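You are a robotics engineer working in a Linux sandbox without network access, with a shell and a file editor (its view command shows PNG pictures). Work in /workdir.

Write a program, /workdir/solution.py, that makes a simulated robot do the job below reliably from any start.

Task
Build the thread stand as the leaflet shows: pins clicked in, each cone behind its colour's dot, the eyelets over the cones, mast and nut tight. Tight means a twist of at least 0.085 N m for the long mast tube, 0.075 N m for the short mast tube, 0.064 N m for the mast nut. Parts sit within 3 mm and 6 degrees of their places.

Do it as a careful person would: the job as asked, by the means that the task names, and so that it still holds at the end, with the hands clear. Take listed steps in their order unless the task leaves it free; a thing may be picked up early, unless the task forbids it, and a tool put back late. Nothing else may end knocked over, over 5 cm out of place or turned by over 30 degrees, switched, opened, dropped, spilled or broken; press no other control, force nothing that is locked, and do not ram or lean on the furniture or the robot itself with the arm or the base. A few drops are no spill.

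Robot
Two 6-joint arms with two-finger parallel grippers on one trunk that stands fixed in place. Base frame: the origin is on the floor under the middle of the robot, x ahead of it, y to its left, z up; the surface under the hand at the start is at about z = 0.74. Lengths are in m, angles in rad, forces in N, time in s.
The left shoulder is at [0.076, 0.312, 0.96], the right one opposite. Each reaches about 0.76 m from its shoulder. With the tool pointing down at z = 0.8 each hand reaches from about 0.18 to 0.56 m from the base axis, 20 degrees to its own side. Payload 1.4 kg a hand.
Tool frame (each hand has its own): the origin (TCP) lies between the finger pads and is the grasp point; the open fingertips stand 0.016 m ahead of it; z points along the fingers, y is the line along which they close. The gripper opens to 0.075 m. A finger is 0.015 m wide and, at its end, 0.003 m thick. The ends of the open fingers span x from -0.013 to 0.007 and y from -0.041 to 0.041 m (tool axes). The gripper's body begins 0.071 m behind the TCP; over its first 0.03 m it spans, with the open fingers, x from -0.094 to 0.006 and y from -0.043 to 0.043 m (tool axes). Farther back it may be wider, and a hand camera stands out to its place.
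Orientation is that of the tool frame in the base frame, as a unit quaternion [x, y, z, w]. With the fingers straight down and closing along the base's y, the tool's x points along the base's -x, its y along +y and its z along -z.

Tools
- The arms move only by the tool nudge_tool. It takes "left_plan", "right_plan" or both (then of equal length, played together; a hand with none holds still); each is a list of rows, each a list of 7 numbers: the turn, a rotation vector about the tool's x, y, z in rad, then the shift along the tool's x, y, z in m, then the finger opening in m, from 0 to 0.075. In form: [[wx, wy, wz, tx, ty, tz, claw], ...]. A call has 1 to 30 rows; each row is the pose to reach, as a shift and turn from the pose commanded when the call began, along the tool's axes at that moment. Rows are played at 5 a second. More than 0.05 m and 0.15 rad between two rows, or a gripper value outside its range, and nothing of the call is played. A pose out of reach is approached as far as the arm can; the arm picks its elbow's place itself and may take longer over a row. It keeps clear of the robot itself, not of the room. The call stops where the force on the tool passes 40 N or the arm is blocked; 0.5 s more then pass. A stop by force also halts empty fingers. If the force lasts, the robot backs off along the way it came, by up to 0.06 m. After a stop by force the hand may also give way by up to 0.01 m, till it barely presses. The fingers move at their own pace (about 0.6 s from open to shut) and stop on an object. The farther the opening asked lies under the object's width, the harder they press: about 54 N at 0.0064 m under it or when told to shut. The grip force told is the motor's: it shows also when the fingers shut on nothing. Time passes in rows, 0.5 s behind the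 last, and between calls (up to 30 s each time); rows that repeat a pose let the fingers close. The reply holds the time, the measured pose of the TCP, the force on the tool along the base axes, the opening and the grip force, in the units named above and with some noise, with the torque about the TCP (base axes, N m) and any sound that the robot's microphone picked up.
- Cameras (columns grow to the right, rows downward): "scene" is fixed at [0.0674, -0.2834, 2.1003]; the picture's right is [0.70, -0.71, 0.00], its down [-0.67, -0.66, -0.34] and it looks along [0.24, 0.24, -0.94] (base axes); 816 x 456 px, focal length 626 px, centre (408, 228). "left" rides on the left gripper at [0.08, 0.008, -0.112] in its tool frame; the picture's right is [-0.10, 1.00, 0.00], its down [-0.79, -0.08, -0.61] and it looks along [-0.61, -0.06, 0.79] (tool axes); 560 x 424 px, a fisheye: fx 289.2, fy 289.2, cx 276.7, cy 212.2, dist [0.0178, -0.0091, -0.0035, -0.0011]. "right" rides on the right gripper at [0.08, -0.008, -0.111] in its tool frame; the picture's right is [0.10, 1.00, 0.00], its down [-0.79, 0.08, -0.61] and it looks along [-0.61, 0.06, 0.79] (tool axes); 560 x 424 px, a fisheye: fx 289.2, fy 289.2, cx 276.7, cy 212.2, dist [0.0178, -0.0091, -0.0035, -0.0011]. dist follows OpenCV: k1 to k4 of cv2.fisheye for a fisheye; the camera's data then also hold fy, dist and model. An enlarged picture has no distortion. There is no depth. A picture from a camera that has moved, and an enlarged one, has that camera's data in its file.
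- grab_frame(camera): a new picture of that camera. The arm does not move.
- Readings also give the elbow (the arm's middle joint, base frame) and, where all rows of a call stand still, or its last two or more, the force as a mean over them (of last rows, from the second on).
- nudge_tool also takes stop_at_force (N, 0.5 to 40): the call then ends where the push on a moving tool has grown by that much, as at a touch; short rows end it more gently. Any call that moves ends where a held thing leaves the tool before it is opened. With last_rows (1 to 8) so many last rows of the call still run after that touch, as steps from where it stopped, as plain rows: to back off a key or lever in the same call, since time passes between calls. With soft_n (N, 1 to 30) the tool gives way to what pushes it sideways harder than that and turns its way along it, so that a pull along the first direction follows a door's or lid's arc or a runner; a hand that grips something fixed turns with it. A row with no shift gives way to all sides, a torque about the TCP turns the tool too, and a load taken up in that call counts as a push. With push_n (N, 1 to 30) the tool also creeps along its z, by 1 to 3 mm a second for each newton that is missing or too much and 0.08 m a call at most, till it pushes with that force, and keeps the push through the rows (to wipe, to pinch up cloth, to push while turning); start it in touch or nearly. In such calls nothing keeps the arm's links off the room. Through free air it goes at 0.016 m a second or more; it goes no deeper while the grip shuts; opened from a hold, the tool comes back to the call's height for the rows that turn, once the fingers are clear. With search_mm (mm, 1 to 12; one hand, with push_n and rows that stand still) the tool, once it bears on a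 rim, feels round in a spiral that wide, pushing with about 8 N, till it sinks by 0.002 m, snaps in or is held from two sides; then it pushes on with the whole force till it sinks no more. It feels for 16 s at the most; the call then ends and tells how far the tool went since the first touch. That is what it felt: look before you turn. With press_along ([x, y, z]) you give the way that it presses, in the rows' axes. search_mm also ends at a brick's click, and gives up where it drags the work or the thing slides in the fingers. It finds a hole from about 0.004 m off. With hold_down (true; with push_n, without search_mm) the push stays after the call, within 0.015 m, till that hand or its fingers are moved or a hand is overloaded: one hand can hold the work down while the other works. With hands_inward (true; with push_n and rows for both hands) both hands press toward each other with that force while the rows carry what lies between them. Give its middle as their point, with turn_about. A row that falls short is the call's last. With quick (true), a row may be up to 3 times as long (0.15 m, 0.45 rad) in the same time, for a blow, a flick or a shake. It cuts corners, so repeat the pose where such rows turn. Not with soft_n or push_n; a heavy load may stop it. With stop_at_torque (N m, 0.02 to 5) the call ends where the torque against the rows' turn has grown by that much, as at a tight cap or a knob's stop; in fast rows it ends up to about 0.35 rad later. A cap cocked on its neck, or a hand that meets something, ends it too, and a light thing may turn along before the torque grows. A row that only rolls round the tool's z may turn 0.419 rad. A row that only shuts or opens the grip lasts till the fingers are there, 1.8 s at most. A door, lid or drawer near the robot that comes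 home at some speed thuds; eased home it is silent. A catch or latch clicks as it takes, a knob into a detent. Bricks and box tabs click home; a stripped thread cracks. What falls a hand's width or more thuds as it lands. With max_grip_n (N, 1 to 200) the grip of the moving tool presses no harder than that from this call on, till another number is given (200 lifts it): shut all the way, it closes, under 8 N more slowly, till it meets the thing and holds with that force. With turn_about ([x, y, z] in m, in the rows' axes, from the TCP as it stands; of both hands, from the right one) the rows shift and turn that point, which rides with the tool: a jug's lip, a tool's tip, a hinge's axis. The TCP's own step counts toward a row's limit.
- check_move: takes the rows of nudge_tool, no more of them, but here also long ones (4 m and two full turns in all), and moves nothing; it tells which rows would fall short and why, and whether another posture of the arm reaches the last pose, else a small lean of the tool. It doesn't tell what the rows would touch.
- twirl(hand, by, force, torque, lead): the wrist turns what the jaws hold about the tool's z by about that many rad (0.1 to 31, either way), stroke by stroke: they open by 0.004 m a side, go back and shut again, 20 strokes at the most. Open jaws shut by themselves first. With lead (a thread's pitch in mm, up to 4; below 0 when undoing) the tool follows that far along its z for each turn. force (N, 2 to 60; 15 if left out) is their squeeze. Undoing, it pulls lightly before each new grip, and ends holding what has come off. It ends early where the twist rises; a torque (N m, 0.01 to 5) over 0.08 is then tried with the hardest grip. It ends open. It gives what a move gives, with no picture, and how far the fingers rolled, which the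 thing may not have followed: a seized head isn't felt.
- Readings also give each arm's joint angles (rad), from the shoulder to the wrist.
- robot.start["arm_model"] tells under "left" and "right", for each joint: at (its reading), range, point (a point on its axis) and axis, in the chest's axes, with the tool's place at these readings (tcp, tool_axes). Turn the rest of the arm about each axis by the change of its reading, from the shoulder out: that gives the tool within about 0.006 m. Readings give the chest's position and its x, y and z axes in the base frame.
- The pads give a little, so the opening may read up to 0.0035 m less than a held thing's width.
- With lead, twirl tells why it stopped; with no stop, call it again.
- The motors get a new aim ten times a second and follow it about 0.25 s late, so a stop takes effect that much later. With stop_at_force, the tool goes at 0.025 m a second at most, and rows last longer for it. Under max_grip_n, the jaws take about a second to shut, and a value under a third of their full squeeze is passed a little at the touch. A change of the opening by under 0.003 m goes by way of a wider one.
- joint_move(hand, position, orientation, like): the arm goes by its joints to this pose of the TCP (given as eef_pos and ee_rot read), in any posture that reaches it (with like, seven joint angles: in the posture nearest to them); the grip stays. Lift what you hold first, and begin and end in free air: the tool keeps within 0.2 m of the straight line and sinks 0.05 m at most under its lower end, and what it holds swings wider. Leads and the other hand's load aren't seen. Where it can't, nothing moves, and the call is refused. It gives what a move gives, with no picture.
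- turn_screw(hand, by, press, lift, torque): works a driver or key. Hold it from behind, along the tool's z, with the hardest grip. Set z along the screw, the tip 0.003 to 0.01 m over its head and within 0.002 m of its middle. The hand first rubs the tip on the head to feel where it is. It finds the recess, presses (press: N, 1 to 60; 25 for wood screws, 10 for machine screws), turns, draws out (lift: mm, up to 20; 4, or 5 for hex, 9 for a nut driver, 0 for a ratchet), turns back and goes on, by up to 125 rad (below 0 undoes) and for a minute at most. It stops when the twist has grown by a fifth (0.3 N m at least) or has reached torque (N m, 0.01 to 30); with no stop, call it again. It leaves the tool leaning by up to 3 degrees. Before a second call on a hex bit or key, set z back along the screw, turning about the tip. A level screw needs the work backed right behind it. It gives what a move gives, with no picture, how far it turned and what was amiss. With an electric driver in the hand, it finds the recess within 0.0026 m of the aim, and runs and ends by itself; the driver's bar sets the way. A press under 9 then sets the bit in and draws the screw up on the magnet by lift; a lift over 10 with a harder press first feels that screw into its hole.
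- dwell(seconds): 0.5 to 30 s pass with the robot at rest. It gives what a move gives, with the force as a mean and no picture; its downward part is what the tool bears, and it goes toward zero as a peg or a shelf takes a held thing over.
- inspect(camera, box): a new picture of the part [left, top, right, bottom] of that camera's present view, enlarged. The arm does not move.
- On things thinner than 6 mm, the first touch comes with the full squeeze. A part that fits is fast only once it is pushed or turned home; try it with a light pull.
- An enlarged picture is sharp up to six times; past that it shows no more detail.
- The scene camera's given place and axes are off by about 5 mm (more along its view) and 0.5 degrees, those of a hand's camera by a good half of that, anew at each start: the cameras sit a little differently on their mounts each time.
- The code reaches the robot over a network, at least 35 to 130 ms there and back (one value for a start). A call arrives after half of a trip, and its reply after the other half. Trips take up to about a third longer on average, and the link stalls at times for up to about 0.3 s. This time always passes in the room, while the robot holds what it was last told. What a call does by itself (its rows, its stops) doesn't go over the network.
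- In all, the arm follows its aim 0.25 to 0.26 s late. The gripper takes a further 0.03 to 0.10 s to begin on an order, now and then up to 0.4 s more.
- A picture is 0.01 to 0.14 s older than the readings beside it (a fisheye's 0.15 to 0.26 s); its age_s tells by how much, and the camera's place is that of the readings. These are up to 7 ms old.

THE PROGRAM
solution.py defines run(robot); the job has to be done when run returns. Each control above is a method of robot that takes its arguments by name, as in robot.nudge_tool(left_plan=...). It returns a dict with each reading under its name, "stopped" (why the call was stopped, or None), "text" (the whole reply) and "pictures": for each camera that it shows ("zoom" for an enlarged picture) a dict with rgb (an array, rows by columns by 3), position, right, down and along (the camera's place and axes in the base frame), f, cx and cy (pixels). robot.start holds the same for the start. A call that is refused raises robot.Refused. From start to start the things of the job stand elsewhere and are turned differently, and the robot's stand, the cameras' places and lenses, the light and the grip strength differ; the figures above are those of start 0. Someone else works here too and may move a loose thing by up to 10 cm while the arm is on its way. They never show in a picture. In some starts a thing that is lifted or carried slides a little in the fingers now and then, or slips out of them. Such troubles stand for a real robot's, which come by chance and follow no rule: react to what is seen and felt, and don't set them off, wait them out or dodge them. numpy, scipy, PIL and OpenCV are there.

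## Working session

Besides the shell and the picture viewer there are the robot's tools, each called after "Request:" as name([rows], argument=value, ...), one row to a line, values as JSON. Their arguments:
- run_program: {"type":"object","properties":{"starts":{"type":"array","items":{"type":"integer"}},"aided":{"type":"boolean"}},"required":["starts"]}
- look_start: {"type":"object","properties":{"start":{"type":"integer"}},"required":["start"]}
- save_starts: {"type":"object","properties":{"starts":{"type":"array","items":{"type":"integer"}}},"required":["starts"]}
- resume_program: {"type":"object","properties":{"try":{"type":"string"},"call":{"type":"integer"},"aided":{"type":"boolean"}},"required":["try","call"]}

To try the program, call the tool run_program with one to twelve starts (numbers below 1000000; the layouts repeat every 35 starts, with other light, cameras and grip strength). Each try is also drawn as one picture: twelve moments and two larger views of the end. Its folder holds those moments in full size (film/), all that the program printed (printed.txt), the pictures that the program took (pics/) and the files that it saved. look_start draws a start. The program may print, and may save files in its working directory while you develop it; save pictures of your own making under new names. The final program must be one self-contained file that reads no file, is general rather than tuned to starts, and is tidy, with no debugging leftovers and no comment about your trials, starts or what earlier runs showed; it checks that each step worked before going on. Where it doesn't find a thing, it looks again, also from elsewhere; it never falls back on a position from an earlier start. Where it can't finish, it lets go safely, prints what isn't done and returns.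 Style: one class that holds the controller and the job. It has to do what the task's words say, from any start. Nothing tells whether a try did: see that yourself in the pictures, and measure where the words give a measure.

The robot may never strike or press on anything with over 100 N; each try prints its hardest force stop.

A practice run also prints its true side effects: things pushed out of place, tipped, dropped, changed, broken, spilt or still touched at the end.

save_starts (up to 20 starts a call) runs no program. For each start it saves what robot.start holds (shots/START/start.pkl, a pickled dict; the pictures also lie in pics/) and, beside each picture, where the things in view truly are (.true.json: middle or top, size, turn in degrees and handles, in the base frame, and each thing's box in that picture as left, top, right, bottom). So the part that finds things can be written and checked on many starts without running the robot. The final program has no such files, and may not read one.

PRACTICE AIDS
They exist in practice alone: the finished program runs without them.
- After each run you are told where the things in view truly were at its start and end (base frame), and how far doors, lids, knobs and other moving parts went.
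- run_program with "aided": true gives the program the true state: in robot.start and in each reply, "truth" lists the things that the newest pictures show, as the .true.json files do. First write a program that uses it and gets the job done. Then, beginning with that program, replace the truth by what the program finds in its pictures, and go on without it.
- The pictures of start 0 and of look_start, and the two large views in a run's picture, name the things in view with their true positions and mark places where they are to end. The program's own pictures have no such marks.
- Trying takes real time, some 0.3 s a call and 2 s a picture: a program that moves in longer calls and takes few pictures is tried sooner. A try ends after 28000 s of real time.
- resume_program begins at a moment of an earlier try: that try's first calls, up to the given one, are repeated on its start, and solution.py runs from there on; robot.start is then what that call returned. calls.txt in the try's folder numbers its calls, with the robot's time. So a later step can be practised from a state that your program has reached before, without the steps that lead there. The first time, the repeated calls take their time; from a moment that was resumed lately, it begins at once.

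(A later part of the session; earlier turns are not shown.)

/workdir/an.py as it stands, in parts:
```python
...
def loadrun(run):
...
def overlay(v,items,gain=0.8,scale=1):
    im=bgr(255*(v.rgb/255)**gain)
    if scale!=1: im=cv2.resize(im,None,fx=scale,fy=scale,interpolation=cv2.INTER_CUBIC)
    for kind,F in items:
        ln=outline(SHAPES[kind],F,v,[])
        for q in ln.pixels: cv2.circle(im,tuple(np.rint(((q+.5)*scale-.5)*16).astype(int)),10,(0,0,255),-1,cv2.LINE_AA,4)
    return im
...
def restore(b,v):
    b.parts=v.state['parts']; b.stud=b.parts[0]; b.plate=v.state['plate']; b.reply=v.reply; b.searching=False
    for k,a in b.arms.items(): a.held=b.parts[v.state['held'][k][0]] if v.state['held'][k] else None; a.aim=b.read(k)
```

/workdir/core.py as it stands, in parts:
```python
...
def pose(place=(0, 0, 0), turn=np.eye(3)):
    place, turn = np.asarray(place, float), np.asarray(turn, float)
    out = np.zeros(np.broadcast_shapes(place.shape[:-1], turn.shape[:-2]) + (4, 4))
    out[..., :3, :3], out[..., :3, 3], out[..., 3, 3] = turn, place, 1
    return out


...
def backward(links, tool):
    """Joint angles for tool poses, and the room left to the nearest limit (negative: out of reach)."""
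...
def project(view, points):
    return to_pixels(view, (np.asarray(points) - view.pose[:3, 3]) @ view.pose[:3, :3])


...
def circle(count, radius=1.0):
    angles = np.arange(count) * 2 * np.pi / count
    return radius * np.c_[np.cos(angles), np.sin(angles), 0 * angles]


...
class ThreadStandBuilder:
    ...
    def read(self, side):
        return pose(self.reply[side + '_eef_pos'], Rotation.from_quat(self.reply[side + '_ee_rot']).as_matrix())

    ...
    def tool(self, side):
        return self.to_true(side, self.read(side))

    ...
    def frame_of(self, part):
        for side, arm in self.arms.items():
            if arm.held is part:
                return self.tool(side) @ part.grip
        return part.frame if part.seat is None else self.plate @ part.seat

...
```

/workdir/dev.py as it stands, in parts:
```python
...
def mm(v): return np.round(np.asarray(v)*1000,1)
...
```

```bash
cd /workdir && cut -c1-200 runs/021_start100/out.txt | grep -v "stroke" | head -190
```

```text
   cand 0 cone yellow [ -52. -265.   32.] 0 0.61
   cand 0 cone green [-138. -180.   32.] 0 0.58
   cand 0 cone red [-138. -266.   32.] 0 0.62
   cand 0 cone blue [ -52. -181.   32.] 0 0.61
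   cand 0 holder None [ 40. 368. -12.] 0 0.79
   cand 0 holder None [113. 345. -12.] 0 0.75
   cand 0 holder None [-142.  283.   -1.] 0 0.64
   cand 0 holder None [-99. 166.  -1.] 0 0.63
   cand 0 nut None [ 77. 280. -13.] 0 0.69
   cand 0 arm None [-117.   -0.   -3.] 0 0.8
   cand 0 pin None [ 57. 252.  29.] 0 0.68
   cand 0 pin None [ 57. 203.  30.] 0 0.65
   cand 0 pin None [  7. 180.  28.] 0 0.64
   cand 0 pin None [  7. 228.  30.] 0 0.61
   cand 0 long tube None [  48. -181.   43.] 0 0.37
   cand 0 long tube None [-198.  -79.   46.] 0 0.23
   cand 0 long tube None [-163. -187.   48.] 0 0.23
   cand 0 long tube None [-163. -198.   47.] 0 0.22
   cand 0 long tube None [-200.  270.   33.] 0 0.19
   cand 1 long tube None [  48. -182.   43.] 0 0.41
   cand 1 long tube None [-198.  -79.   46.] 0 0.23
   cand 1 long tube None [-163. -187.   48.] 0 0.23
   cand 1 long tube None [-163. -198.   47.] 0 0.22
   cand 1 long tube None [-200.  270.   33.] 0 0.19
   cand 2 long tube None [  48. -181.   43.] 0 0.44
   cand 2 long tube None [-198.  -79.   46.] 0 0.23
   cand 2 long tube None [-163. -187.   48.] 0 0.23
   cand 2 long tube None [-163. -198.   47.] 0 0.22
   cand 2 long tube None [-200.  270.   33.] 0 0.19
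   cand 3 long tube None [  48. -182.   43.] 0 0.42
   cand 3 long tube None [-198.  -79.   46.] 0 0.23
   cand 3 long tube None [-163. -187.   48.] 0 0.23
   cand 3 long tube None [-163. -198.   47.] 0 0.22
   cand 3 long tube None [-200.  264.   32.] 0 0.17
   cand 4 long tube None [  48. -182.   43.] 0 0.42
   cand 0 short tube None [  46. -249.   32.] 0 0.48
   cand 0 short tube None [157. -73.  21.] 0 0.36
   cand 0 short tube None [-164. -180.   35.] 0 0.27
   cand 1 short tube None [  47. -250.   32.] 0 0.47
   cand 1 short tube None [157. -73.  21.] 0 0.36
   cand 1 short tube None [ 165. -250.   23.] 0 0.27
   cand 1 short tube None [-159. -177.   34.] 0 0.25
   cand 2 short tube None [  48. -252.   32.] 0 0.42
   cand 2 short tube None [157. -73.  21.] 0 0.38
   cand 2 short tube None [163. -70.  23.] 0 0.3
   cand 2 short tube None [-158. -177.   33.] 0 0.28
   cand 3 short tube None [  48. -252.   32.] 0 0.42
   cand 3 short tube None [157. -73.  21.] 0 0.38
   cand 3 short tube None [-158. -177.   33.] 0 0.28
   cand 4 short tube None [  48. -252.   32.] 0 0.42
STOCK t 295.4 cpu 71 leaflet [[135.8, -259.3], [162.2, 179.9]]
    cone yellow [ -52.2 -265.3  -18. ] [0. 0. 1.] TRUE [-2.8  0.3  0. ] tilt 0 yaw -90
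    cone green [-137.6 -180.5  -18. ] [0. 0. 1.] TRUE [-2.4  0.5  0. ] tilt 0 yaw -90
    cone red [-137.6 -266.3  -18. ] [0. 0. 1.] TRUE [-2.4  1.3  0. ] tilt 0 yaw -90
    cone blue [ -52.3 -181.5  -18. ] [0. 0. 1.] TRUE [-2.7  1.5  0. ] tilt 0 yaw -90
    holder  [-99.  165.5 -18. ] [0. 0. 1.] TRUE [-1.   0.5  0. ] tilt 0 yaw 163
    pin  [  7.2 228.2 -18.3] [0. 0. 1.] TRUE [-2.2 -0.2  1.8] tilt 0 yaw -90
    holder  [-141.5  283.1  -18. ] [0. 0. 1.] TRUE [-2.5 -0.1  0. ] tilt 0 yaw 164
    pin  [  7.4 179.6 -20.5] [0. 0. 1.] TRUE [-2.4  0.4  4. ] tilt 0 yaw -90
    holder  [112.9 345.3 -29. ] [0. 0. 1.] TRUE [-0.9  1.7  0. ] tilt 0 yaw 22
    pin  [ 57.2 203.5 -18.9] [0. 0. 1.] TRUE [-2.2  0.5  2.4] tilt 0 yaw -90
    holder  [ 40.4 367.9 -29. ] [0. 0. 1.] TRUE [-1.4  1.1  0. ] tilt 0 yaw -157
    pin  [ 57.2 251.7 -19.7] [0. 0. 1.] TRUE [-2.2  0.3  3.2] tilt 0 yaw -90
    nut  [ 76.7 280.  -20. ] [0. 0. 1.] TRUE [-1.7 -0.   2. ] tilt 0 yaw -90
    arm  [-95.6  -0.2  -9.9] [0. 0. 1.] TRUE [-1.4  0.3 -0.1] tilt 0 yaw -90
    long tube  [  48.3 -181.8  -20.4] [0. 0. 1.] TRUE [-3.3  1.8  1.9] tilt 0 yaw -90
    short tube  [  48.1 -251.5  -20.4] [0. 0. 1.] TRUE [-3.1  1.5  2.4] tilt 0 yaw -90
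CHECKPOINT e0 call 137 t 295.4 cpu 71
long tube t 295.4 call 137 right lean 45 1.2 
  pick right at [  48.3 -181.8  -20.4] axis [-0.  0.  1.] fit [ 1.1 -0.9  1. ] 0.49 98
  shut 15.8 60.1 [-0.8  0.2 -0.3] TRUE [-3.4  2.6  1.9] tilt 0 yaw -90
  hover 0.61 0.0 heading 90
   guide right stud [ 0.1 -1.  -0.5] 0.77 22
   guide left stud [-1.5 -1.1 -0.4] 0.6 27
   held 2 ([0.7, 1.5, -1.2], [1.2, -0.4], np.float64(0.61), 242) ([0.7, 1.6, -1.2], [1.2, -0.4], np.float64(0.61), 242) TRUE [-4.8  2.3  0.9] tilt 0 yaw -90
   feed 28.0 [-1.8  0.4 28.7] [-0.5, -0.7, -0.4]
   feed 23.0 [-1.1  0.  23.7] [0.3, -0.7, -0.4]
   feed 19.0 [-0.6 -0.6 19.6] [0.0, -0.7, -0.2]
   feed 6.0 [ 0.  -0.5  7. ] [0.3, 0.7, 0.7]
   feed 0.0 [-0.4  0.3  3.1] [1.8, 0.2, 4.2]
  seen right [ 1.9 -0.3 -1.2] [0. 0. 0.] 0.29 147 TRUE [-2.   0.   0.5] tilt 0 yaw -134
  seen left [ 1.2 -1.3 -3.1] [0. 0. 0.] 0.31 260 TRUE [-2.   0.   0.5] tilt 0 yaw -134
  seen left [ 1.3 -0.9 -3.2] [0. 0. 0.] 0.4 390 TRUE [-2.   0.   0.5] tilt 0 yaw -134
  tighten left 18 [ 1.1 -0.5 -2.7] 0.59 TRUE [-2.   0.   4.5] tilt 0 yaw -134
  seen left [-0.3  1.  -1.4] [0. 0. 0.] 0.67 146 TRUE [-2.   1.   0.5] tilt 0 yaw -90
  plate left 8 [ 0.  -0.1  0. ] 0.54
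CHECKPOINT e1 call 209 t 468.1 cpu 74
short tube t 468.1 call 209 right lean 45 1.1 
  pick right at [  48.1 -251.5  -20.4] axis [ 0. -0.  1.] fit [-0.6  0.4 -1. ] 0.31 118
   cand 0 short tube None [  47. -250.   32.] 0 0.52
short tube t 490.2 call 221 right lean 45 1.1 
  pick right at [  46.7 -250.4  -19.7] axis [ 0. -0.  1.] fit [ 2.6  1.9 -2.1] 0.23 119
  shut 12.8 59.8 [-0.1  0.6 -0.1] TRUE [-2.7  0.4  1.7] tilt 1 yaw -90
  hover 0.6 0.0 heading 91
   guide right long tube [ 2.  -1.7 -0.8] 0.71 43
   guide left long tube [1.1 1.3 0.4] 0.87 34
   held 2 ([2.0, -1.7, -1.1], [0.2, 0.6], np.float64(0.69), 156) ([2.0, -1.7, -1.1], [0.2, 0.6], np.float64(0.69), 156) TRUE [-5.7  1.6  1.3] tilt 1 yaw -79
   feed 26.0 [-0.2  0.4 23.8] [1.2, 0.9, 0.1]
   feed 21.0 [-0.2  0.4 19.2] [2.6, 1.8, -0.6]
   feed 17.0 [-0.5 -0.4 14.7] [3.1, 1.1, 0.1]
   feed 4.0 [0.2 0.  4. ] [3.4, 1.7, 0.6]
   feed 0.0 [0.2 2.1 3. ] [2.8, -0.3, 6.1]
  seen right [ 0.8 -2.9 -3.4] [0. 0. 0.] 0.36 118 TRUE [-2.   0.6 -0. ] tilt 0 yaw -124
  seen left [ 2.3 -0.4 -1.7] [0. 0. 0.] 0.37 227 TRUE [-2.   0.6 -0. ] tilt 0 yaw -124
  seen right [ 2.2 -0.5 -2. ] [0. 0. 0.] 0.41 345 TRUE [-2.   0.6 -0. ] tilt 0 yaw -124
  tighten left 18 [ 2.8  0.8 -3.1] 0.6 TRUE [-2.   0.6  4. ] tilt 0 yaw -124
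  seen left [ 0.1  1.  -0.7] [0. 0. 0.] 0.75 118 TRUE [-2.   0.6  0. ] tilt 0 yaw -73
  plate left 8 [-0.8 -0.5  0. ] 0.18
CHECKPOINT e2 call 295 t 670.6 cpu 79
pin t 670.6 call 295 left lean 45 1.3 
  pick left at [ 57.2 251.7 -19.7] axis [-0.  0.  1.] fit [ 2.  -2.7  0.2] 0.38 109
  shut 6.7 60.5 [-0.   0.2 -0.4] TRUE [-4.2  3.9  4. ] tilt 1 yaw -90
  hover 0.88 0.0 heading -64
   marks left [] 
   held 1 ([0.3, 1.2, -1.0], [0.5, -1.0], np.float64(0.78), 77) ([0.3, 1.3, -1.0], [0.6, -1.2], np.float64(0.77), 76) TRUE [-7.   1.4  3.4] tilt 1 yaw -84
   feed 25.0 [-0.3  2.6 26.4] [-0.9, 0.5, 1.2]
   feed 20.0 [-0.5  1.7 20.7] [0.1, 0.1, 0.3]
   feed 16.0 [ 0.2  0.5 16.5] [0.6, 1.4, 1.0]
   feed 3.0 [0.6 0.1 6.5] [-2.5, 2.1, 5.6]
   feed -1.0 [ 2.6 -3.9  5.9] [-2.2, 2.6, 9.2]
   feed -5.0 [ 5.3 -6.5  5.3] [-1.2, 1.1, 7.8]
   feed -9.0 [ 7.  -9.8  5.3] [-0.6, 0.5, 8.0]
   feed -13.0 [ 8.1 -9.9  3.5] [0.8, -3.1, 2.6]
   feed -17.0 [ 6.3 -6.9  2. ] [2.2, -2.9, 4.4]
   feed -21.0 [ 4.1 -3.8  0.5] [1.9, -2.2, 4.8]
  hover 0.94 0.0 heading -69
   marks left [np.int64(7), np.int64(3)] [[-1.2, 3.5, 0.0], [-0.5, 3.5, 0.0]]
   marks right [np.int64(7), np.int64(3), np.int64(6), np.int64(2)] [[-2.7, 3.0, 0.0], [-2.1, 4.2, 0.0], [-1.5, 4.4, 0.0], [-1.0, 5.7, 0.0]]
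   held 2 ([-0.7, 2.5, 3.2], [-0.4, 0.4], np.float64(0.62), 137) ([-0.7, 2.5, 3.1], [-0.4, 0.4], np.float64(0.63), 137) TRUE [-3.7 -0.6 -0. ] tilt 2 yaw -83
   feed 25.0 [ 0.2  2.7 26.4] [-1.8, 1.9, 0.0]
   feed 20.0 [-0.3  1.5 21.4] [-0.9, 1.1, -0.2]
   feed 16.0 [-0.7  0.5 16.8] [0.5, -0.5, 0.7]
   feed 3.0 [ 0.4 -3.6  8. ] [-0.2, 0.8, 2.5]
   feed -1.0 [ 0.5 -3.9  4. ] [-1.1, 1.5, 6.1]
   feed -5.0 [ 2.5 -5.1  3. ] [-1.0, 1.1, 6.6]
   feed -9.0 [ 3.6 -7.1  1.8] [-1.0, 1.1, 7.9]
   feed -13.0 [ 4.2 -8.   1.3] [-1.1, 0.2, 9.6]
   feed -17.0 [ 4.1 -7.8 -0.4] [-0.1, -1.3, 6.2]
   heard snap call 335
   feed -21.0 [ 4.  -7.6 -1.1] [0.1, -2.9, 6.7]
  seen left [-0.6  0.1 -2.7] [-0.2  0.2  0. ] 0.62 107 TRUE [-3.5  2.   0.5] tilt 1 yaw -83
CHECKPOINT e3 call 338 t 735.6 cpu 84
pin t 735.6 call 338 left lean 60 1.7 
  pick left at [  7.2 228.2 -18.3] axis [-0. -0.  1.] fit [0. 0. 0.] 0.0 0
  shut 6.5 60.1 [ 0.5 -0.5  0.5] TRUE [-2.2  0.8  1.8] tilt 0 yaw -90
  hover 0.87 0.0 heading -20
   marks left [] 
   held 1 ([1.0, 0.1, -1.4], [0.1, 0.1], np.float64(0.71), 82) ([1.1, 0.0, -1.5], [-0.2, 0.2], np.float64(0.71), 82) TRUE [-4.  -0.4  2.1] tilt 1 yaw -51
   feed 25.0 [-0.7  3.1 25. ] [-1.9, 1.5, 0.5]
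   feed 20.0 [-0.5  2.  19.8] [-0.9, 1.5, -0.1]
   feed 16.0 [-0.1  0.7 15.9] [-0.4, 1.5, 0.9]
   feed 3.0 [ 3.  -0.7  7.1] [-3.0, 2.0, 6.6]
   feed -1.0 [ 6.6 -2.5  6.4] [-3.1, 3.1, 7.7]
   feed -5.0 [ 7.  -3.6  5.9] [-2.1, 3.2, 8.8]
   feed -9.0 [ 6.4 -3.8  5.6] [-1.5, 3.4, 9.1]
   feed -13.0 [ 5.5 -3.5  3.6] [3.3, 0.1, 3.7]
   feed -17.0 [ 4.9 -3.9  2.8] [2.9, 0.2, 5.2]
   feed -21.0 [ 4.4 -3.8  1.2] [3.5, -0.1, 5.1]
  hover 0.89 0.0 heading -20
   marks left [np.int64(6)] [[-2.7, 3.6, 0.0]]
   marks right [np.int64(6), np.int64(2)] [[-2.0, 3.0, 0.0], [-1.8, 4.7, 0.0]]
   held 2 ([-7.1, 2.9, -0.1], [3.4, -1.7], np.float64(0.45), 162) ([-11.1, 4.6, 2.2], [7.4, -3.5], np.float64(0.63), 149) TRUE [-1.7 -1.4  2.7] tilt 7 yaw -53
  hover 0.88 0.0 heading -25
   marks left [] 
   held 1 ([1.3, -1.1, -0.7], [0.6, -0.6], np.float64(0.72), 83) ([1.3, -1.1, -0.7], [0.5, -0.5], np.float64(0.72), 83) TRUE [-3.  -0.1  2.7] tilt 1 yaw -58
   feed 25.0 [-0.4  2.3 25.5] [-1.1, -0.1, 1.0]
   feed 20.0 [-0.4  1.6 19.7] [-0.2, -0.3, 0.8]
   feed 16.0 [-0.5  1.1 15.2] [-0.4, 1.1, 0.4]
   feed 3.0 [ 2.9 -1.6  7.7] [-1.6, 1.4, 4.0]
   feed -1.0 [ 6.3 -3.7  7.1] [-3.4, 2.9, 7.7]
   feed -5.0 [ 5.8 -4.2  7. ] [-0.2, 1.1, 4.5]
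   feed -9.0 [ 4.6 -4.6  6.8] [0.5, 0.1, 4.8]
   feed -13.0 [ 4.1 -4.6  6.5] [1.4, -0.4, 5.9]
   feed -17.0 [ 3.6 -4.5  6. ] [1.2, 1.4, 7.4]
   feed -21.0 [ 3.6 -4.1  5.9] [1.0, -0.8, 6.5]
  hover 0.91 0.0 heading -40
   marks left [np.int64(6)] [[-3.4, 5.4, 0.0]]
   marks right [np.int64(6), np.int64(2), np.int64(5)] [[-1.5, 2.8, 0.0], [-1.0, 4.2, -0.0], [-0.3, 4.5, 0.0]]
   held 2 ([0.7, -1.0, -1.7], [-1.0, 1.2], np.float64(0.45), 154) ([-7.5, 6.4, 1.2], [3.5, -2.8], np.float64(0.64), 149) TRUE [-5.2  1.6  3.6] tilt 3 yaw -74
  hover 1.08 0.0 heading -20
   marks left [] 
   held 1 ([0.7, -0.3, -0.3], [-1.7, -0.1], np.float64(0.67), 85) ([1.6, -0.7, -0.5], [-2.8, 0.4], np.float64(0.66), 85) TRUE [ 1.7 -1.5  1.8] tilt 1 yaw -55
   feed 25.0 [ 0.7  3.  26.7] [-0.2, -0.8, -0.2]
   feed 20.0 [-0.8  3.1 20.1] [-0.9, 1.3, 0.5]
   feed 16.0 [-0.5  0.9 16. ] [-0.7, 1.5, 1.3]
   feed 3.0 [ 3.6 -2.6  8. ] [-1.4, 1.3, 4.4]
   feed -1.0 [ 5.9 -3.8  7.8] [-1.8, 0.6, 4.4]
   feed -5.0 [ 5.4 -4.1  7.1] [-0.6, 0.7, 5.4]
   feed -9.0 [ 4.9 -4.4  6.7] [1.0, 0.0, 5.1]
   feed -13.0 [ 4.2 -4.8  6.5] [1.8, -0.3, 5.4]
```

```bash
cd /workdir && for s in 102 109; do grep -v "cand" runs/021_start$s/out.txt | cut -c1-160 | tail -4; grep cand runs/021_start$s/out.txt | tail -42 | cut -c8-100 | awk '{printf "%s | ", $0} END {print ""}'; done
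```

```text
   !! call 74 left hand out of reach, approached as far as the arm can: row 11 (row 11: the arm would meet the robot's body; short by 0.003 m and 0.052 rad)
   !! call 77 left hand out of reach, approached as far as the arm can: row 9 (row 9: the arm would meet the robot's body; short by 0.003 m and 0.087 rad)
   !! call 86 left hand out of reach, approached as far as the arm can: row 10 (row 10: the arm would meet the robot's body; short by 0.007 m and 0.07 rad)
Stopped: a holder is not to be found. Not done: long tube, short tube, pin, pin, pin, pin, holder, holder, holder, holder, blue cone, red cone, green cone, yell
 0 cone yellow [ -53. -265.   32.] 0 0.61 |  0 cone green [-138. -180.   32.] 0 0.64 |  0 cone red [-138. -265.   32.] 0 0.62 |  0 cone blue [ -53. -181.   32.] 0 0.64 |  0 holder None [-52. 363. -12.] 0 0.77 |  0 holder None [125. 340. -12.] 0 0.69 |  0 holder None [-153.  261.   -1.] 0 0.57 |  0 holder None [-128.  318.   -1.] 0 0.56 |  0 holder None [ 68. 283.  -1.] 98 0.37 |  0 holder None [-164. -297.   -1.] 101 0.28 |  0 holder None [ -66. -220.    0.] 109 0.28 |  1 holder None [-154.  261.   -1.] 0 0.57 |  1 holder None [-128.  318.   -1.] 0 0.53 |  1 holder None [ 69. 283.  -1.] 98 0.35 |  1 holder None [-164. -297.   -1.] 101 0.28 |  2 holder None [-128.  318.   -1.] 0 0.49 |  2 holder None [-153.  260.   -1.] 0 0.48 |  2 holder None [ 63. 280.   1.] 113 0.35 |  2 holder None [-164. -297.   -1.] 101 0.28 |  3 holder None [-132.  321.   -1.] 100 0.52 |  3 holder None [-154.  260.   -1.] 0 0.46 |  3 holder None [ 64. 274.  -1.] 101 0.36 |  3 holder None [-164. -299.   -1.] 96 0.32 |  4 holder None [-130.  320.    1.] 7 0.58 |  4 holder None [-153.  260.   -1.] 0 0.47 |  4 holder None [ 60. 277.  -1.] 100 0.41 |  4 holder None [-155. -301.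    1.] 90 0.29 |  5 holder None [-153.  260.   -1.] 0 0.47 |  5 holder None [ 58. 275.  -1.] 101 0.43 |  5 holder None [-165. -298.   -1.] 102 0.31 | 
Stopped: a nut is not to be found. Not done: long tube, short tube, pin, pin, pin, pin, holder, holder, holder, holder, blue cone, red cone, green cone, yellow 
 0 cone yellow [ -53. -267.   32.] 0 0.66 |  0 cone green [-138. -181.   32.] 0 0.59 |  0 cone red [-138. -266.   32.] 0 0.67 |  0 cone blue [ -53. -181.   32.] 0 0.62 |  0 holder None [-177.  249.   -1.] 0 0.7 |  0 holder None [-200.   48.   -4.] 30 0.67 |  0 holder None [  5. 298.  -1.] 0 0.63 |  0 holder None [-102.  324.   -4.] 21 0.54 |  0 holder None [ 60. 299.  -1.] 103 0.33 |  0 holder None [-146. -235.   -1.] 99 0.33 |  0 holder None [ -66. -219.   -1.] 102 0.32 |  1 holder None [-104.  321.   -2.] 106 0.47 |  1 holder None [ 67. 300.   0.] 105 0.36 |  1 holder None [ -66. -219.   -1.] 102 0.32 |  2 holder None [-104.  327.    2.] 34 0.52 |  2 holder None [ -66. -219.   -1.] 102 0.32 |  2 holder None [ 69. 296.  -1.] 0 0.28 |  3 holder None [-104.  327.    2.] 34 0.52 |  3 holder None [ 68. 300.  -0.] 104 0.4 |  3 holder None [ -62. -217.    1.] 108 0.35 |  4 holder None [-103.  328.   -2.] 37 0.54 |  0 nut None [ 63. 292. -13.] 0 0.5 |  0 nut None [  46. -244.  -13.] 0 0.24 |  1 nut None [ 64. 291. -13.] 0 0.47 |  1 nut None [ 30. 144.  -0.] 89 0.28 |  2 nut None [ 62. 301.  -5.] 104 0.36 |  2 nut None [  46. -244.  -13.] 0 0.24 |  3 nut None [ 62. 301.  -5.] 104 0.36 |  3 nut None [  46. -244.  -13.] 0 0.24 |  4 nut None [ 62. 301.  -5.] 104 0.36 |  4 nut None [  46. -244.  -13.] 0 0.24 |  5 nut None [ 62. 301.  -5.] 104 0.36 |  5 nut None [  46. -245.  -13.] 0 0.25 | 
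```

```bash
cd /workdir && grep -v "cand" runs/021_start108/out.txt | cut -c1-170 | sed -n '18,200p' | awk '!/stroke/ || (NR%3==0)' | head -120; grep "!!" runs/021_start*/out.txt | cut -c1-220 | head -20
```

```text
CHECKPOINT e0 call 90 t 180.2 cpu 60
long tube t 180.2 call 90 right lean 45 1.2 
  pick right at [  47.9 -180.3  -20. ] axis [ 0. -0.  1.] fit [-0.4  0.4 -1.7] 0.25 147
long tube t 220.8 call 102 right lean 45 1.2 
  pick right at [  45.6 -178.4  -18.9] axis [ 0. -0.  1.] fit [ 1.6 -3.4  1. ] 0.24 147
  shut 15.7 56.7 [ 0.2 -0.2 -1.1] TRUE [-2.6 -0.6  1.4] tilt 2 yaw -90
  hover 0.6 0.0 heading 85
   guide right stud [-0.6 -1.5 -0.3] 0.34 24
   held 1 ([-0.7, -1.6, -1.7], [-0.5, 0.1], np.float64(0.67), 123) ([-0.7, -1.5, -1.7], [-0.5, -0.1], np.float64(0.66), 125) TRUE [-3.3  2.3  3.6] tilt 2 yaw -75
   feed 28.0 [-0.4 -0.9 27.2] [-3.8, -0.4, -0.9]
   feed 23.0 [-1.2 -0.5 22.3] [-2.3, 0.3, 0.0]
   feed 19.0 [-0.1  0.9 18.9] [-0.3, -0.7, -0.9]
   feed 6.0 [-0.5  2.   8.9] [1.0, -1.4, 6.3]
   feed 0.0 [0.6 5.3 7.4] [0.9, -2.5, 11.4]
   feed 0.0 [0.7 0.9 0.5] [-3.9, -0.6, 0.3]
  seen right [-1.5 -2.7 -2.9] [0. 0. 0.] 0.32 147 TRUE [-1.   1.   0.5] tilt 0 yaw -119
  seen left [ 2.5  1.  -4.3] [0. 0. 0.] 0.3 288 TRUE [-1.   1.   0.5] tilt 0 yaw -119
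  seen left [ 0.9 -0.6 -0.4] [0. 0. 0.] 0.36 439 TRUE [-1.   1.   0.5] tilt 0 yaw -119
  tighten right 18 [1.  2.5 0.7] 0.3 TRUE [-1.   1.   4.5] tilt 0 yaw -119
   stroke 17 0.71 0 16.3 0.08 [-0.9, -2.7, -0.3] [ 1.3  1.2 -0.8]
   stroke 17 1.77 0 16.0 0.03 [-0.7, -2.1, 0.2] [2.2 0.5 0.2]
   stroke 17 2.83 0 15.9 0.15 [-1.1, -1.6, -0.3] [1.2 0.6 0.5]
  seen right [ 1.3 -3.1  0.1] [0. 0. 0.] 0.26 148 TRUE [-2.   0.   0.5] tilt 0 yaw -73
  seen left [ 0.9 -0.8 -3.3] [0. 0. 0.] 0.44 283 TRUE [-2.   0.   0.5] tilt 0 yaw -73
  seen left [ 0.9 -0.8 -3.3] [0. 0. 0.] 0.38 420 TRUE [-2.   0.   0.5] tilt 0 yaw -73
  plate left 6 [ 1.4 -0.1  0. ] 0.34
CHECKPOINT e1 call 179 t 402.4 cpu 64
short tube t 402.4 call 179 right lean 45 1.3 
  pick right at [  47.2 -250.   -19. ] axis [-0.  0.  1.] fit [-0.1  2.1 -2. ] 0.39 117
  shut 12.2 57.0 [ 0.4 -0.1 -0.7] TRUE [-3.1 -1.1  3. ] tilt 1 yaw -90
  hover 0.61 0.0 heading 71
   guide right long tube [ 0.1 -1.8  0.4] 0.46 54
   guide left long tube [-1.8  1.3 -0.2] 0.82 66
   held 2 ([-2.2, -2.2, 0.5], [-0.3, 0.8], np.float64(0.61), 156) ([-2.2, -2.1, 5.5], [-0.3, 0.8], np.float64(0.63), 139) TRUE [-6.   1.8  4. ] tilt 2 yaw -70
   feed 26.0 [-4.6 -3.2 25.7] [-2.4, -0.3, -1.8]
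   feed 21.0 [-1.6 -0.8 21.5] [-2.8, -1.4, -1.7]
   feed 17.0 [-0.1  1.  19.5] [0.3, 0.3, 0.4]
   feed 4.0 [1.  0.9 6.2] [-0.7, -0.2, 0.2]
   feed 0.0 [0.4 1.3 1.7] [-0.2, -0.3, 0.9]
  seen right [ 0.9 -2.  -4.1] [0. 0. 0.] 0.49 114 TRUE [-3.4 -0.2 -0. ] tilt 0 yaw -114
  seen left [ 3.6 -0.5 -2.1] [0. 0. 0.] 0.43 221 TRUE [-3.4 -0.2 -0. ] tilt 0 yaw -114
  tighten right 18 [2.3 0.9 1. ] 0.32 TRUE [-3.4 -0.2  4. ] tilt 0 yaw -114
   stroke 17 0.71 0 12.8 0.02 [-1.3, -3.9, 0.3] [-0.8 -0.   0.1]
   stroke 17 1.77 0 12.8 0.06 [0.3, -2.6, -1.1] [-0.2  0.   1.2]
   stroke 17 2.83 0 13.0 0.07 [-0.4, -2.8, -0.4] [0.8 0.4 1.7]
  seen right [ 1.1 -0.5 -4.5] [0. 0. 0.] 0.39 108 TRUE [-4.4 -0.2  0. ] tilt 0 yaw -69
  seen left [ 1.2 -1.8 -2.7] [0. 0. 0.] 0.55 217 TRUE [-4.4 -0.2  0. ] tilt 0 yaw -69
  plate left 8 [-2.8 -2.2  0. ] 0.02
CHECKPOINT e2 call 255 t 587.1 cpu 68
pin t 587.1 call 255 left lean 52 1.4 
  pick left at [ 56.7 251.4 -17.3] axis [-0. -0.  1.] fit [ 1.1  0.2 -0. ] 0.23 50
pin t 611.4 call 267 left lean 52 1.4 
  pick left at [ 56.1 251.7 -16.8] axis [-0. -0.  1.] fit [ 2.   1.4 -1.3] 0.28 107
  shut 7.0 57.2 [ 0.6  0.  -0.4] TRUE [-2.1  0.3  1.3] tilt 1 yaw -90
  hover 0.89 0.0 heading -65
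   marks left [] 
   held 1 ([0.7, 0.0, -1.2], [1.9, 1.1], np.float64(0.83), 79) ([0.7, 0.2, -1.2], [1.8, 0.4], np.float64(0.83), 79) TRUE [-6.9  0.6 -1.3] tilt 2 yaw -108
   feed 25.0 [-3.5  2.1 23.4] [-3.2, 3.5, -0.2]
   feed 20.0 [ 0.2 -1.6 20.2] [-2.3, 2.5, -1.2]
   feed 16.0 [ 0.5 -0.8 16.5] [0.2, 0.0, 1.1]
   feed 3.0 [ 1.1 -1.4  8.4] [-1.5, 2.5, 5.9]
   feed -1.0 [ 2.  -5.6  7.8] [-4.6, 4.9, 7.5]
   feed -5.0 [ 4.9 -6.9  7.6] [-2.5, 2.1, 7.8]
   feed -9.0 [ 5.4 -7.2  7.8] [-1.0, 1.3, 8.9]
   feed -13.0 [ 6.  -6.7  7.7] [-0.5, -0.1, 7.2]
   feed -17.0 [ 6.4 -6.5  7.4] [-0.1, 1.1, 7.5]
   feed -21.0 [ 5.4 -6.9  7.2] [0.8, -1.2, 8.2]
  hover 0.89 0.0 heading -65
   marks left [np.int64(7), np.int64(3)] [[0.9, 1.9, 0.0], [1.3, 0.8, 0.0]]
   marks right [np.int64(7), np.int64(3), np.int64(6), np.int64(2)] [[2.1, 2.4, 0.0], [3.4, 3.0, 0.0], [2.2, 2.8, 0.0], [3.5, 3.5, 0.0]]
   held 2 ([-0.7, 0.4, 0.7], [1.7, -3.4], np.float64(0.49), 148) ([-3.6, 7.7, 1.2], [1.7, -3.4], np.float64(0.77), 157) TRUE [-4.1  6.8  0.3] tilt 3 yaw -75
  hover 0.88 0.0 heading -65
   marks left [np.int64(7), np.int64(3)] [[2.5, 1.1, 0.0], [2.6, -0.3, 0.0]]
   marks right [np.int64(7), np.int64(3), np.int64(6), np.int64(2)] [[2.6, 1.7, 0.0], [3.4, 2.3, -0.0], [2.7, 2.1, 0.0], [3.4, 2.9, 0.0]]
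   held 2 ([0.3, -0.9, -0.8], [0.1, -0.8], np.float64(0.7), 147) ([0.3, -0.9, -0.8], [0.1, -0.8], np.float64(0.7), 147) TRUE [-2.4  0.1 -0.1] tilt 1 yaw -75
   feed 25.0 [-1.  0. 23.] [1.5, -1.5, 0.5]
   feed 20.0 [-1.3  0.4 20.3] [-2.7, 2.3, 0.1]
   feed 16.0 [-0.4 -0.2 15.2] [-3.1, 3.8, -0.7]
   feed 3.0 [ 1.8 -2.3  8.9] [-3.9, 3.0, 4.3]
   feed 3.0 [ 4.3 -7.5  9.4] [0.8, -0.9, 2.4]
  hover 0.87 0.0 heading -65
   marks left [np.int64(7), np.int64(3)] [[1.7, 0.1, 0.0], [1.6, -1.2, 0.0]]
   marks right [np.int64(7), np.int64(3), np.int64(6), np.int64(2)] [[2.1, 2.4, 0.0], [2.9, 3.0, 0.0], [2.0, 2.8, 0.0], [2.8, 3.5, 0.0]]
   held 2 ([-0.2, -0.1, 0.1], [0.0, -0.0], np.float64(0.7), 145) ([-0.2, -0.1, 0.1], [0.0, -0.0], np.float64(0.7), 145) TRUE [-2.   1.3 -0.5] tilt 1 yaw -75
   feed 25.0 [-1.6 -0.8 25.6] [-1.4, 2.0, 0.6]
   feed 20.0 [ 0.2  0.  20.1] [-0.2, -0.4, 0.8]
   feed 16.0 [-0.1 -0.2 15.8] [-2.7, 2.3, 1.0]
   feed 3.0 [ 2.2 -2.4  8.7] [-2.2, 1.1, 3.9]
   feed 3.0 [ 3.8 -6.7  9.6] [-0.6, -0.7, 2.3]
  hover 0.88 0.0 heading -65
   marks left [np.int64(7), np.int64(3)] [[1.7, 1.0, 0.0], [1.9, -0.3, 0.0]]
   marks right [np.int64(7), np.int64(3), np.int64(6), np.int64(2)] [[2.8, 2.9, 0.0], [3.6, 3.4, 0.0], [2.9, 3.6, 0.0], [3.6, 4.2, 0.0]]
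   held 2 ([-0.0, 1.3, 0.0], [0.1, -0.4], np.float64(0.71), 148) ([-0.0, 1.3, 0.0], [0.1, -0.4], np.float64(0.71), 148) TRUE [-2.   0.6 -0. ] tilt 1 yaw -75
   feed 25.0 [-1.1 -1.3 26.3] [0.2, -0.6, 1.2]
   feed 20.0 [-0.2 -0.2 21. ] [0.0, 0.2, 0.6]
   feed 16.0 [ 0.4  0.5 17.4] [0.5, 0.0, 0.7]
   feed 3.0 [ 2.6 -0.9  8.9] [-2.1, 1.7, 3.2]
   feed 3.0 [ 3.7 -7.6  9.6] [1.8, 0.0, 3.2]
Stopped: there is no place to put down the pin. Not done: pin, pin, pin, pin, holder, holder, holder, holder, blue cone, red cone, green cone, yellow cone, arm, nut.
While withdrawing: there is no place to put down the pin.
runs/021_start102/out.txt:   !! call 74 left hand out of reach, approached as far as the arm can: row 11 (row 11: the arm would meet the robot's body; short by 0.003 m and 0.052 rad)
runs/021_start102/out.txt:   !! call 77 left hand out of reach, approached as far as the arm can: row 9 (row 9: the arm would meet the robot's body; short by 0.003 m and 0.087 rad)
runs/021_start102/out.txt:   !! call 86 left hand out of reach, approached as far as the arm can: row 10 (row 10: the arm would meet the robot's body; short by 0.007 m and 0.07 rad)
```

```bash
cd /workdir && cat tile.py; cat > /tmp/a.py <<'E'
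import sys; sys.path.insert(0,'/workdir')
from an import *
b,V,L=loadrun('021_start100')
Z=[v for v in V if not v.whole and v.n>295]
ims=[]
for v in Z[:12]:
    restore(b,v); held=[a.held for a in b.arms.values() if a.held]
    im=overlay(v,[(p.kind,b.frame_of(p)) for p in held],gain=0.9)
    for m in MARKS:
        q=project(v,m); cv2.circle(im,tuple(np.int32(q)),3,(0,255,0),-1)
    im=cv2.resize(im,None,fx=0.6,fy=0.6,interpolation=cv2.INTER_AREA); cv2.putText(im,'%d %s'%(v.n,v.side),(3,12),0,0.45,(255,0,255),1); ims.append(im); print(v.n,v.side,v.rgb.shape,round(v.f),mm(v.pose[:3,3]))
H=max(i.shape[0] for i in ims); ims=[np.pad(i,((0,H-i.shape[0]),(0,4),(0,0))) for i in ims]
rows=[np.hstack(ims[k:k+6]) for k in (0,6)]; W=max(r.shape[1] for r in rows)
cv2.imwrite('/tmp/a.png',np.vstack([np.pad(r,((0,4),(0,W-r.shape[1]),(0,0))) for r in rows]))
E
python /tmp/a.py
```

```text
import sys,cv2,numpy as np
def tile(files,out,cols=2,scale=1.0,label=True):
    ims=[]
    for f in files:
        im=cv2.imread(f) if isinstance(f,str) else f
        if scale!=1: im=cv2.resize(im,None,fx=scale,fy=scale,interpolation=cv2.INTER_AREA if scale<1 else cv2.INTER_CUBIC)
        if label and isinstance(f,str): cv2.putText(im,f.split('/')[-1][:-4],(3,14),0,0.5,(0,0,255),1)
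        ims.append(im)
    h=max(i.shape[0] for i in ims); w=max(i.shape[1] for i in ims)
    rows=(len(ims)+cols-1)//cols
    o=np.zeros((rows*h,cols*w,3),np.uint8)
    for k,i in enumerate(ims): o[k//cols*h:k//cols*h+i.shape[0],k%cols*w:k%cols*w+i.shape[1]]=i
    cv2.imwrite(out,o)
if __name__=='__main__':
    tile(sys.argv[4:],sys.argv[1],int(sys.argv[2]),float(sys.argv[3]))
298 left (560, 560, 3) 960 [  1.9 419.6 181. ]
308 left (560, 560, 3) 504 [-68.3  62.4 379.1]
322 left (560, 560, 3) 489 [-43.1  35.8 123.3]
324 right (560, 560, 3) 920 [-197.  -295.9  206.1]
338 left (560, 560, 3) 744 [-54.1  73.4 106.8]
341 left (560, 560, 3) 1346 [-53.1 289.9 246.5]
350 left (560, 560, 3) 510 [-171.    37.6  142.8]
364 left (560, 560, 3) 506 [-129.5   22.4   88.4]
366 right (560, 560, 3) 983 [ -70.9 -301.   207. ]
370 left (560, 560, 3) 495 [-122.1   31.3   70.1]
384 left (560, 560, 3) 488 [-102.7   62.1   69.5]
386 right (560, 560, 3) 963 [-139.3 -274.3  207.5]
```

View /tmp/a.png

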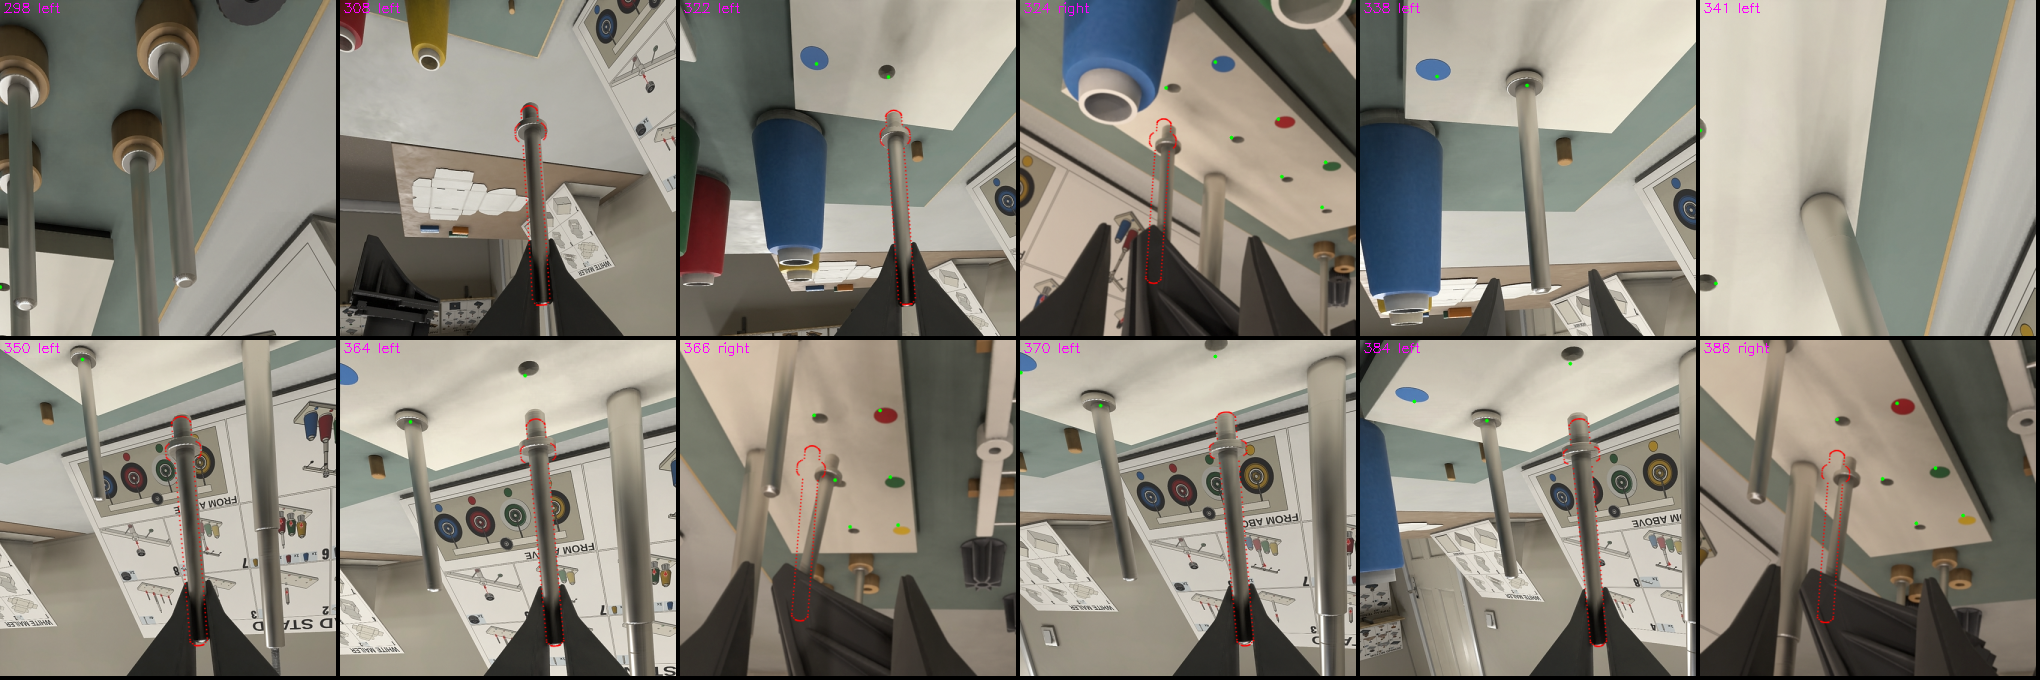

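```bash
cd /workdir && cat > /tmp/a.py <<'E'
import sys; sys.path.insert(0,'/workdir')
from an import *
b,V,L=loadrun('021_start100')
for k in list(range(303,312))+list(range(339,343))+list(range(347,351)):
    n,a,r=L[k-1]
    if 'left_eef_pos' in r:
        b.reply=r; T=b.tool('left'); print(k,n,len(a.get('left_plan',[])),a.get('box',''),r['t'],mm(T[:3,3]),'cam',mm((T@b.arms['left'].eye)[:3,3]),np.degrees(backward(b.arms['left'].links,b.read('left'))[0]).round(),r['left_force'])
    else: print(k,n,a,r['text'][:300])
for v in V:
    if v.n in (308,341,350,370): print(v.n,mm(v.told[:3,3]),np.degrees(v.q).round(),mm(v.tool[:3,3]),v.f,v.centre)
E
python /tmp/a.py
```

```text
303 nudge_tool 3  690.0 [ 59.2 249.2  60.1] cam [ 20.1 378.7  81.7] [  8.  26. 112.  27.  43.  73.] [-0.2, 0.5, 2.1]
304 nudge_tool 4  691.3 [ 59.8 248.9  92.9] cam [ 20.8 378.4 114.6] [  8.  23. 108.  33.  43.  73.] [-1.7, -0.7, -0.4]
305 nudge_tool 30  699.0 [ 64.4 137.2 277.9] cam [ 26.6 264.3 312.4] [-12.  17.  71.  64.  32.  52.] [-2.8, 0.0, -2.2]
306 nudge_tool 8  701.2 [-17.4 -65.  354.1] cam [-68.3  60.1 376.8] [-45.  20.  55.  59.  13.  15.] [-1.9, 1.7, -2.6]
307 nudge_tool 2  702.1 [-15.9 -66.1 355.7] cam [-66.9  59.1 378. ] [-45.  20.  54.  59.  13.  15.] [-1.8, 2.5, -3.0]
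308 inspect {'camera': 'left', 'box': [195, 0, 310, 264]} 1.74 times; it has an f, cx and cy of its own
309 nudge_tool 7  704.3 [ -2.1 -96.1  96. ] cam [-53.5  29.2 116.6] [-46.  27. 106.  -1.  12.  14.] [-0.9, 0.5, 1.2]
310 nudge_tool 2  705.2 [ -2.2 -97.1  90.3] cam [-53.6  28.2 111.2] [-46.  28. 106.  -2.  12.  13.] [0.1, 0.1, 0.3]
311 nudge_tool 2  706.2 [ -1.4 -98.4  86.1] cam [-52.8  26.9 107. ] [-46.  28. 106.  -3.  12.  13.] [0.6, 1.4, 1.0]
339 nudge_tool 30  744.5 [  2.5 126.  242.3] cam [-45.  254.5 243.8] [-14. -13. 121.  21.  34.  44.] [2.3, -0.1, 0.8]
340 nudge_tool 2  745.4 [ -1.9 158.7 243.6] cam [-51.2 286.5 246.1] [ -8. -16. 123.  25.  37.  50.] [0.7, -0.2, 0.8]
341 inspect {'camera': 'left', 'box': [173, 0, 265, 30]} 4.66 times; it has an f, cx and cy of its own
342 nudge_tool 7  747.5 [  3.2 233.2  67.3] cam [-57.8 355.1  53.8] [ 12.  12. 140.  -4.  55.  58.] [0.0, 0.2, 1.3]
347 nudge_tool 4  753.1 [  8.  227.9  95.9] cam [-52.9 349.9  81.9] [ 11.   7. 138.   2.  54.  56.] [0.7, -0.9, -0.9]
348 nudge_tool 30  760.5 [-42.6 -18.1 155. ] cam [-167.8   35.9  142.3] [-57.   2. 132. -12. -32. -20.] [-1.0, 1.5, -0.8]
349 nudge_tool 2  761.5 [-42.1 -18.  155.4] cam [-167.3   36.1  142.7] [-56.   2. 132. -12. -32. -20.] [-1.6, 1.1, -0.1]
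350 inspect {'camera': 'left', 'box': [200, 0, 310, 262]} 1.76 times; it has an f, cx and cy of its own
308 [ 327.2   73.2 1153.5] [-45.  20.  54.  59.  13.  15.] [-16.3 -65.8 355.8] 504.0 [333.4 465.6]
341 [ 346.6  306.9 1024.9] [ -8. -16. 123.  25.  37.  50.] [ -2.7 159.1 243.3] 1346.3 [ 621.8 1403.8]
350 [225.5  47.8 919.6] [-57.   2. 132. -12. -32. -20.] [-42.7 -17.9 155.2] 509.5 [328.1 468.7]
370 [274.7  41.8 849.2] [-52.  18. 137. -44. -26. -11.] [ -1.1 -32.6 101.2] 494.8 [367.  472.6]
```

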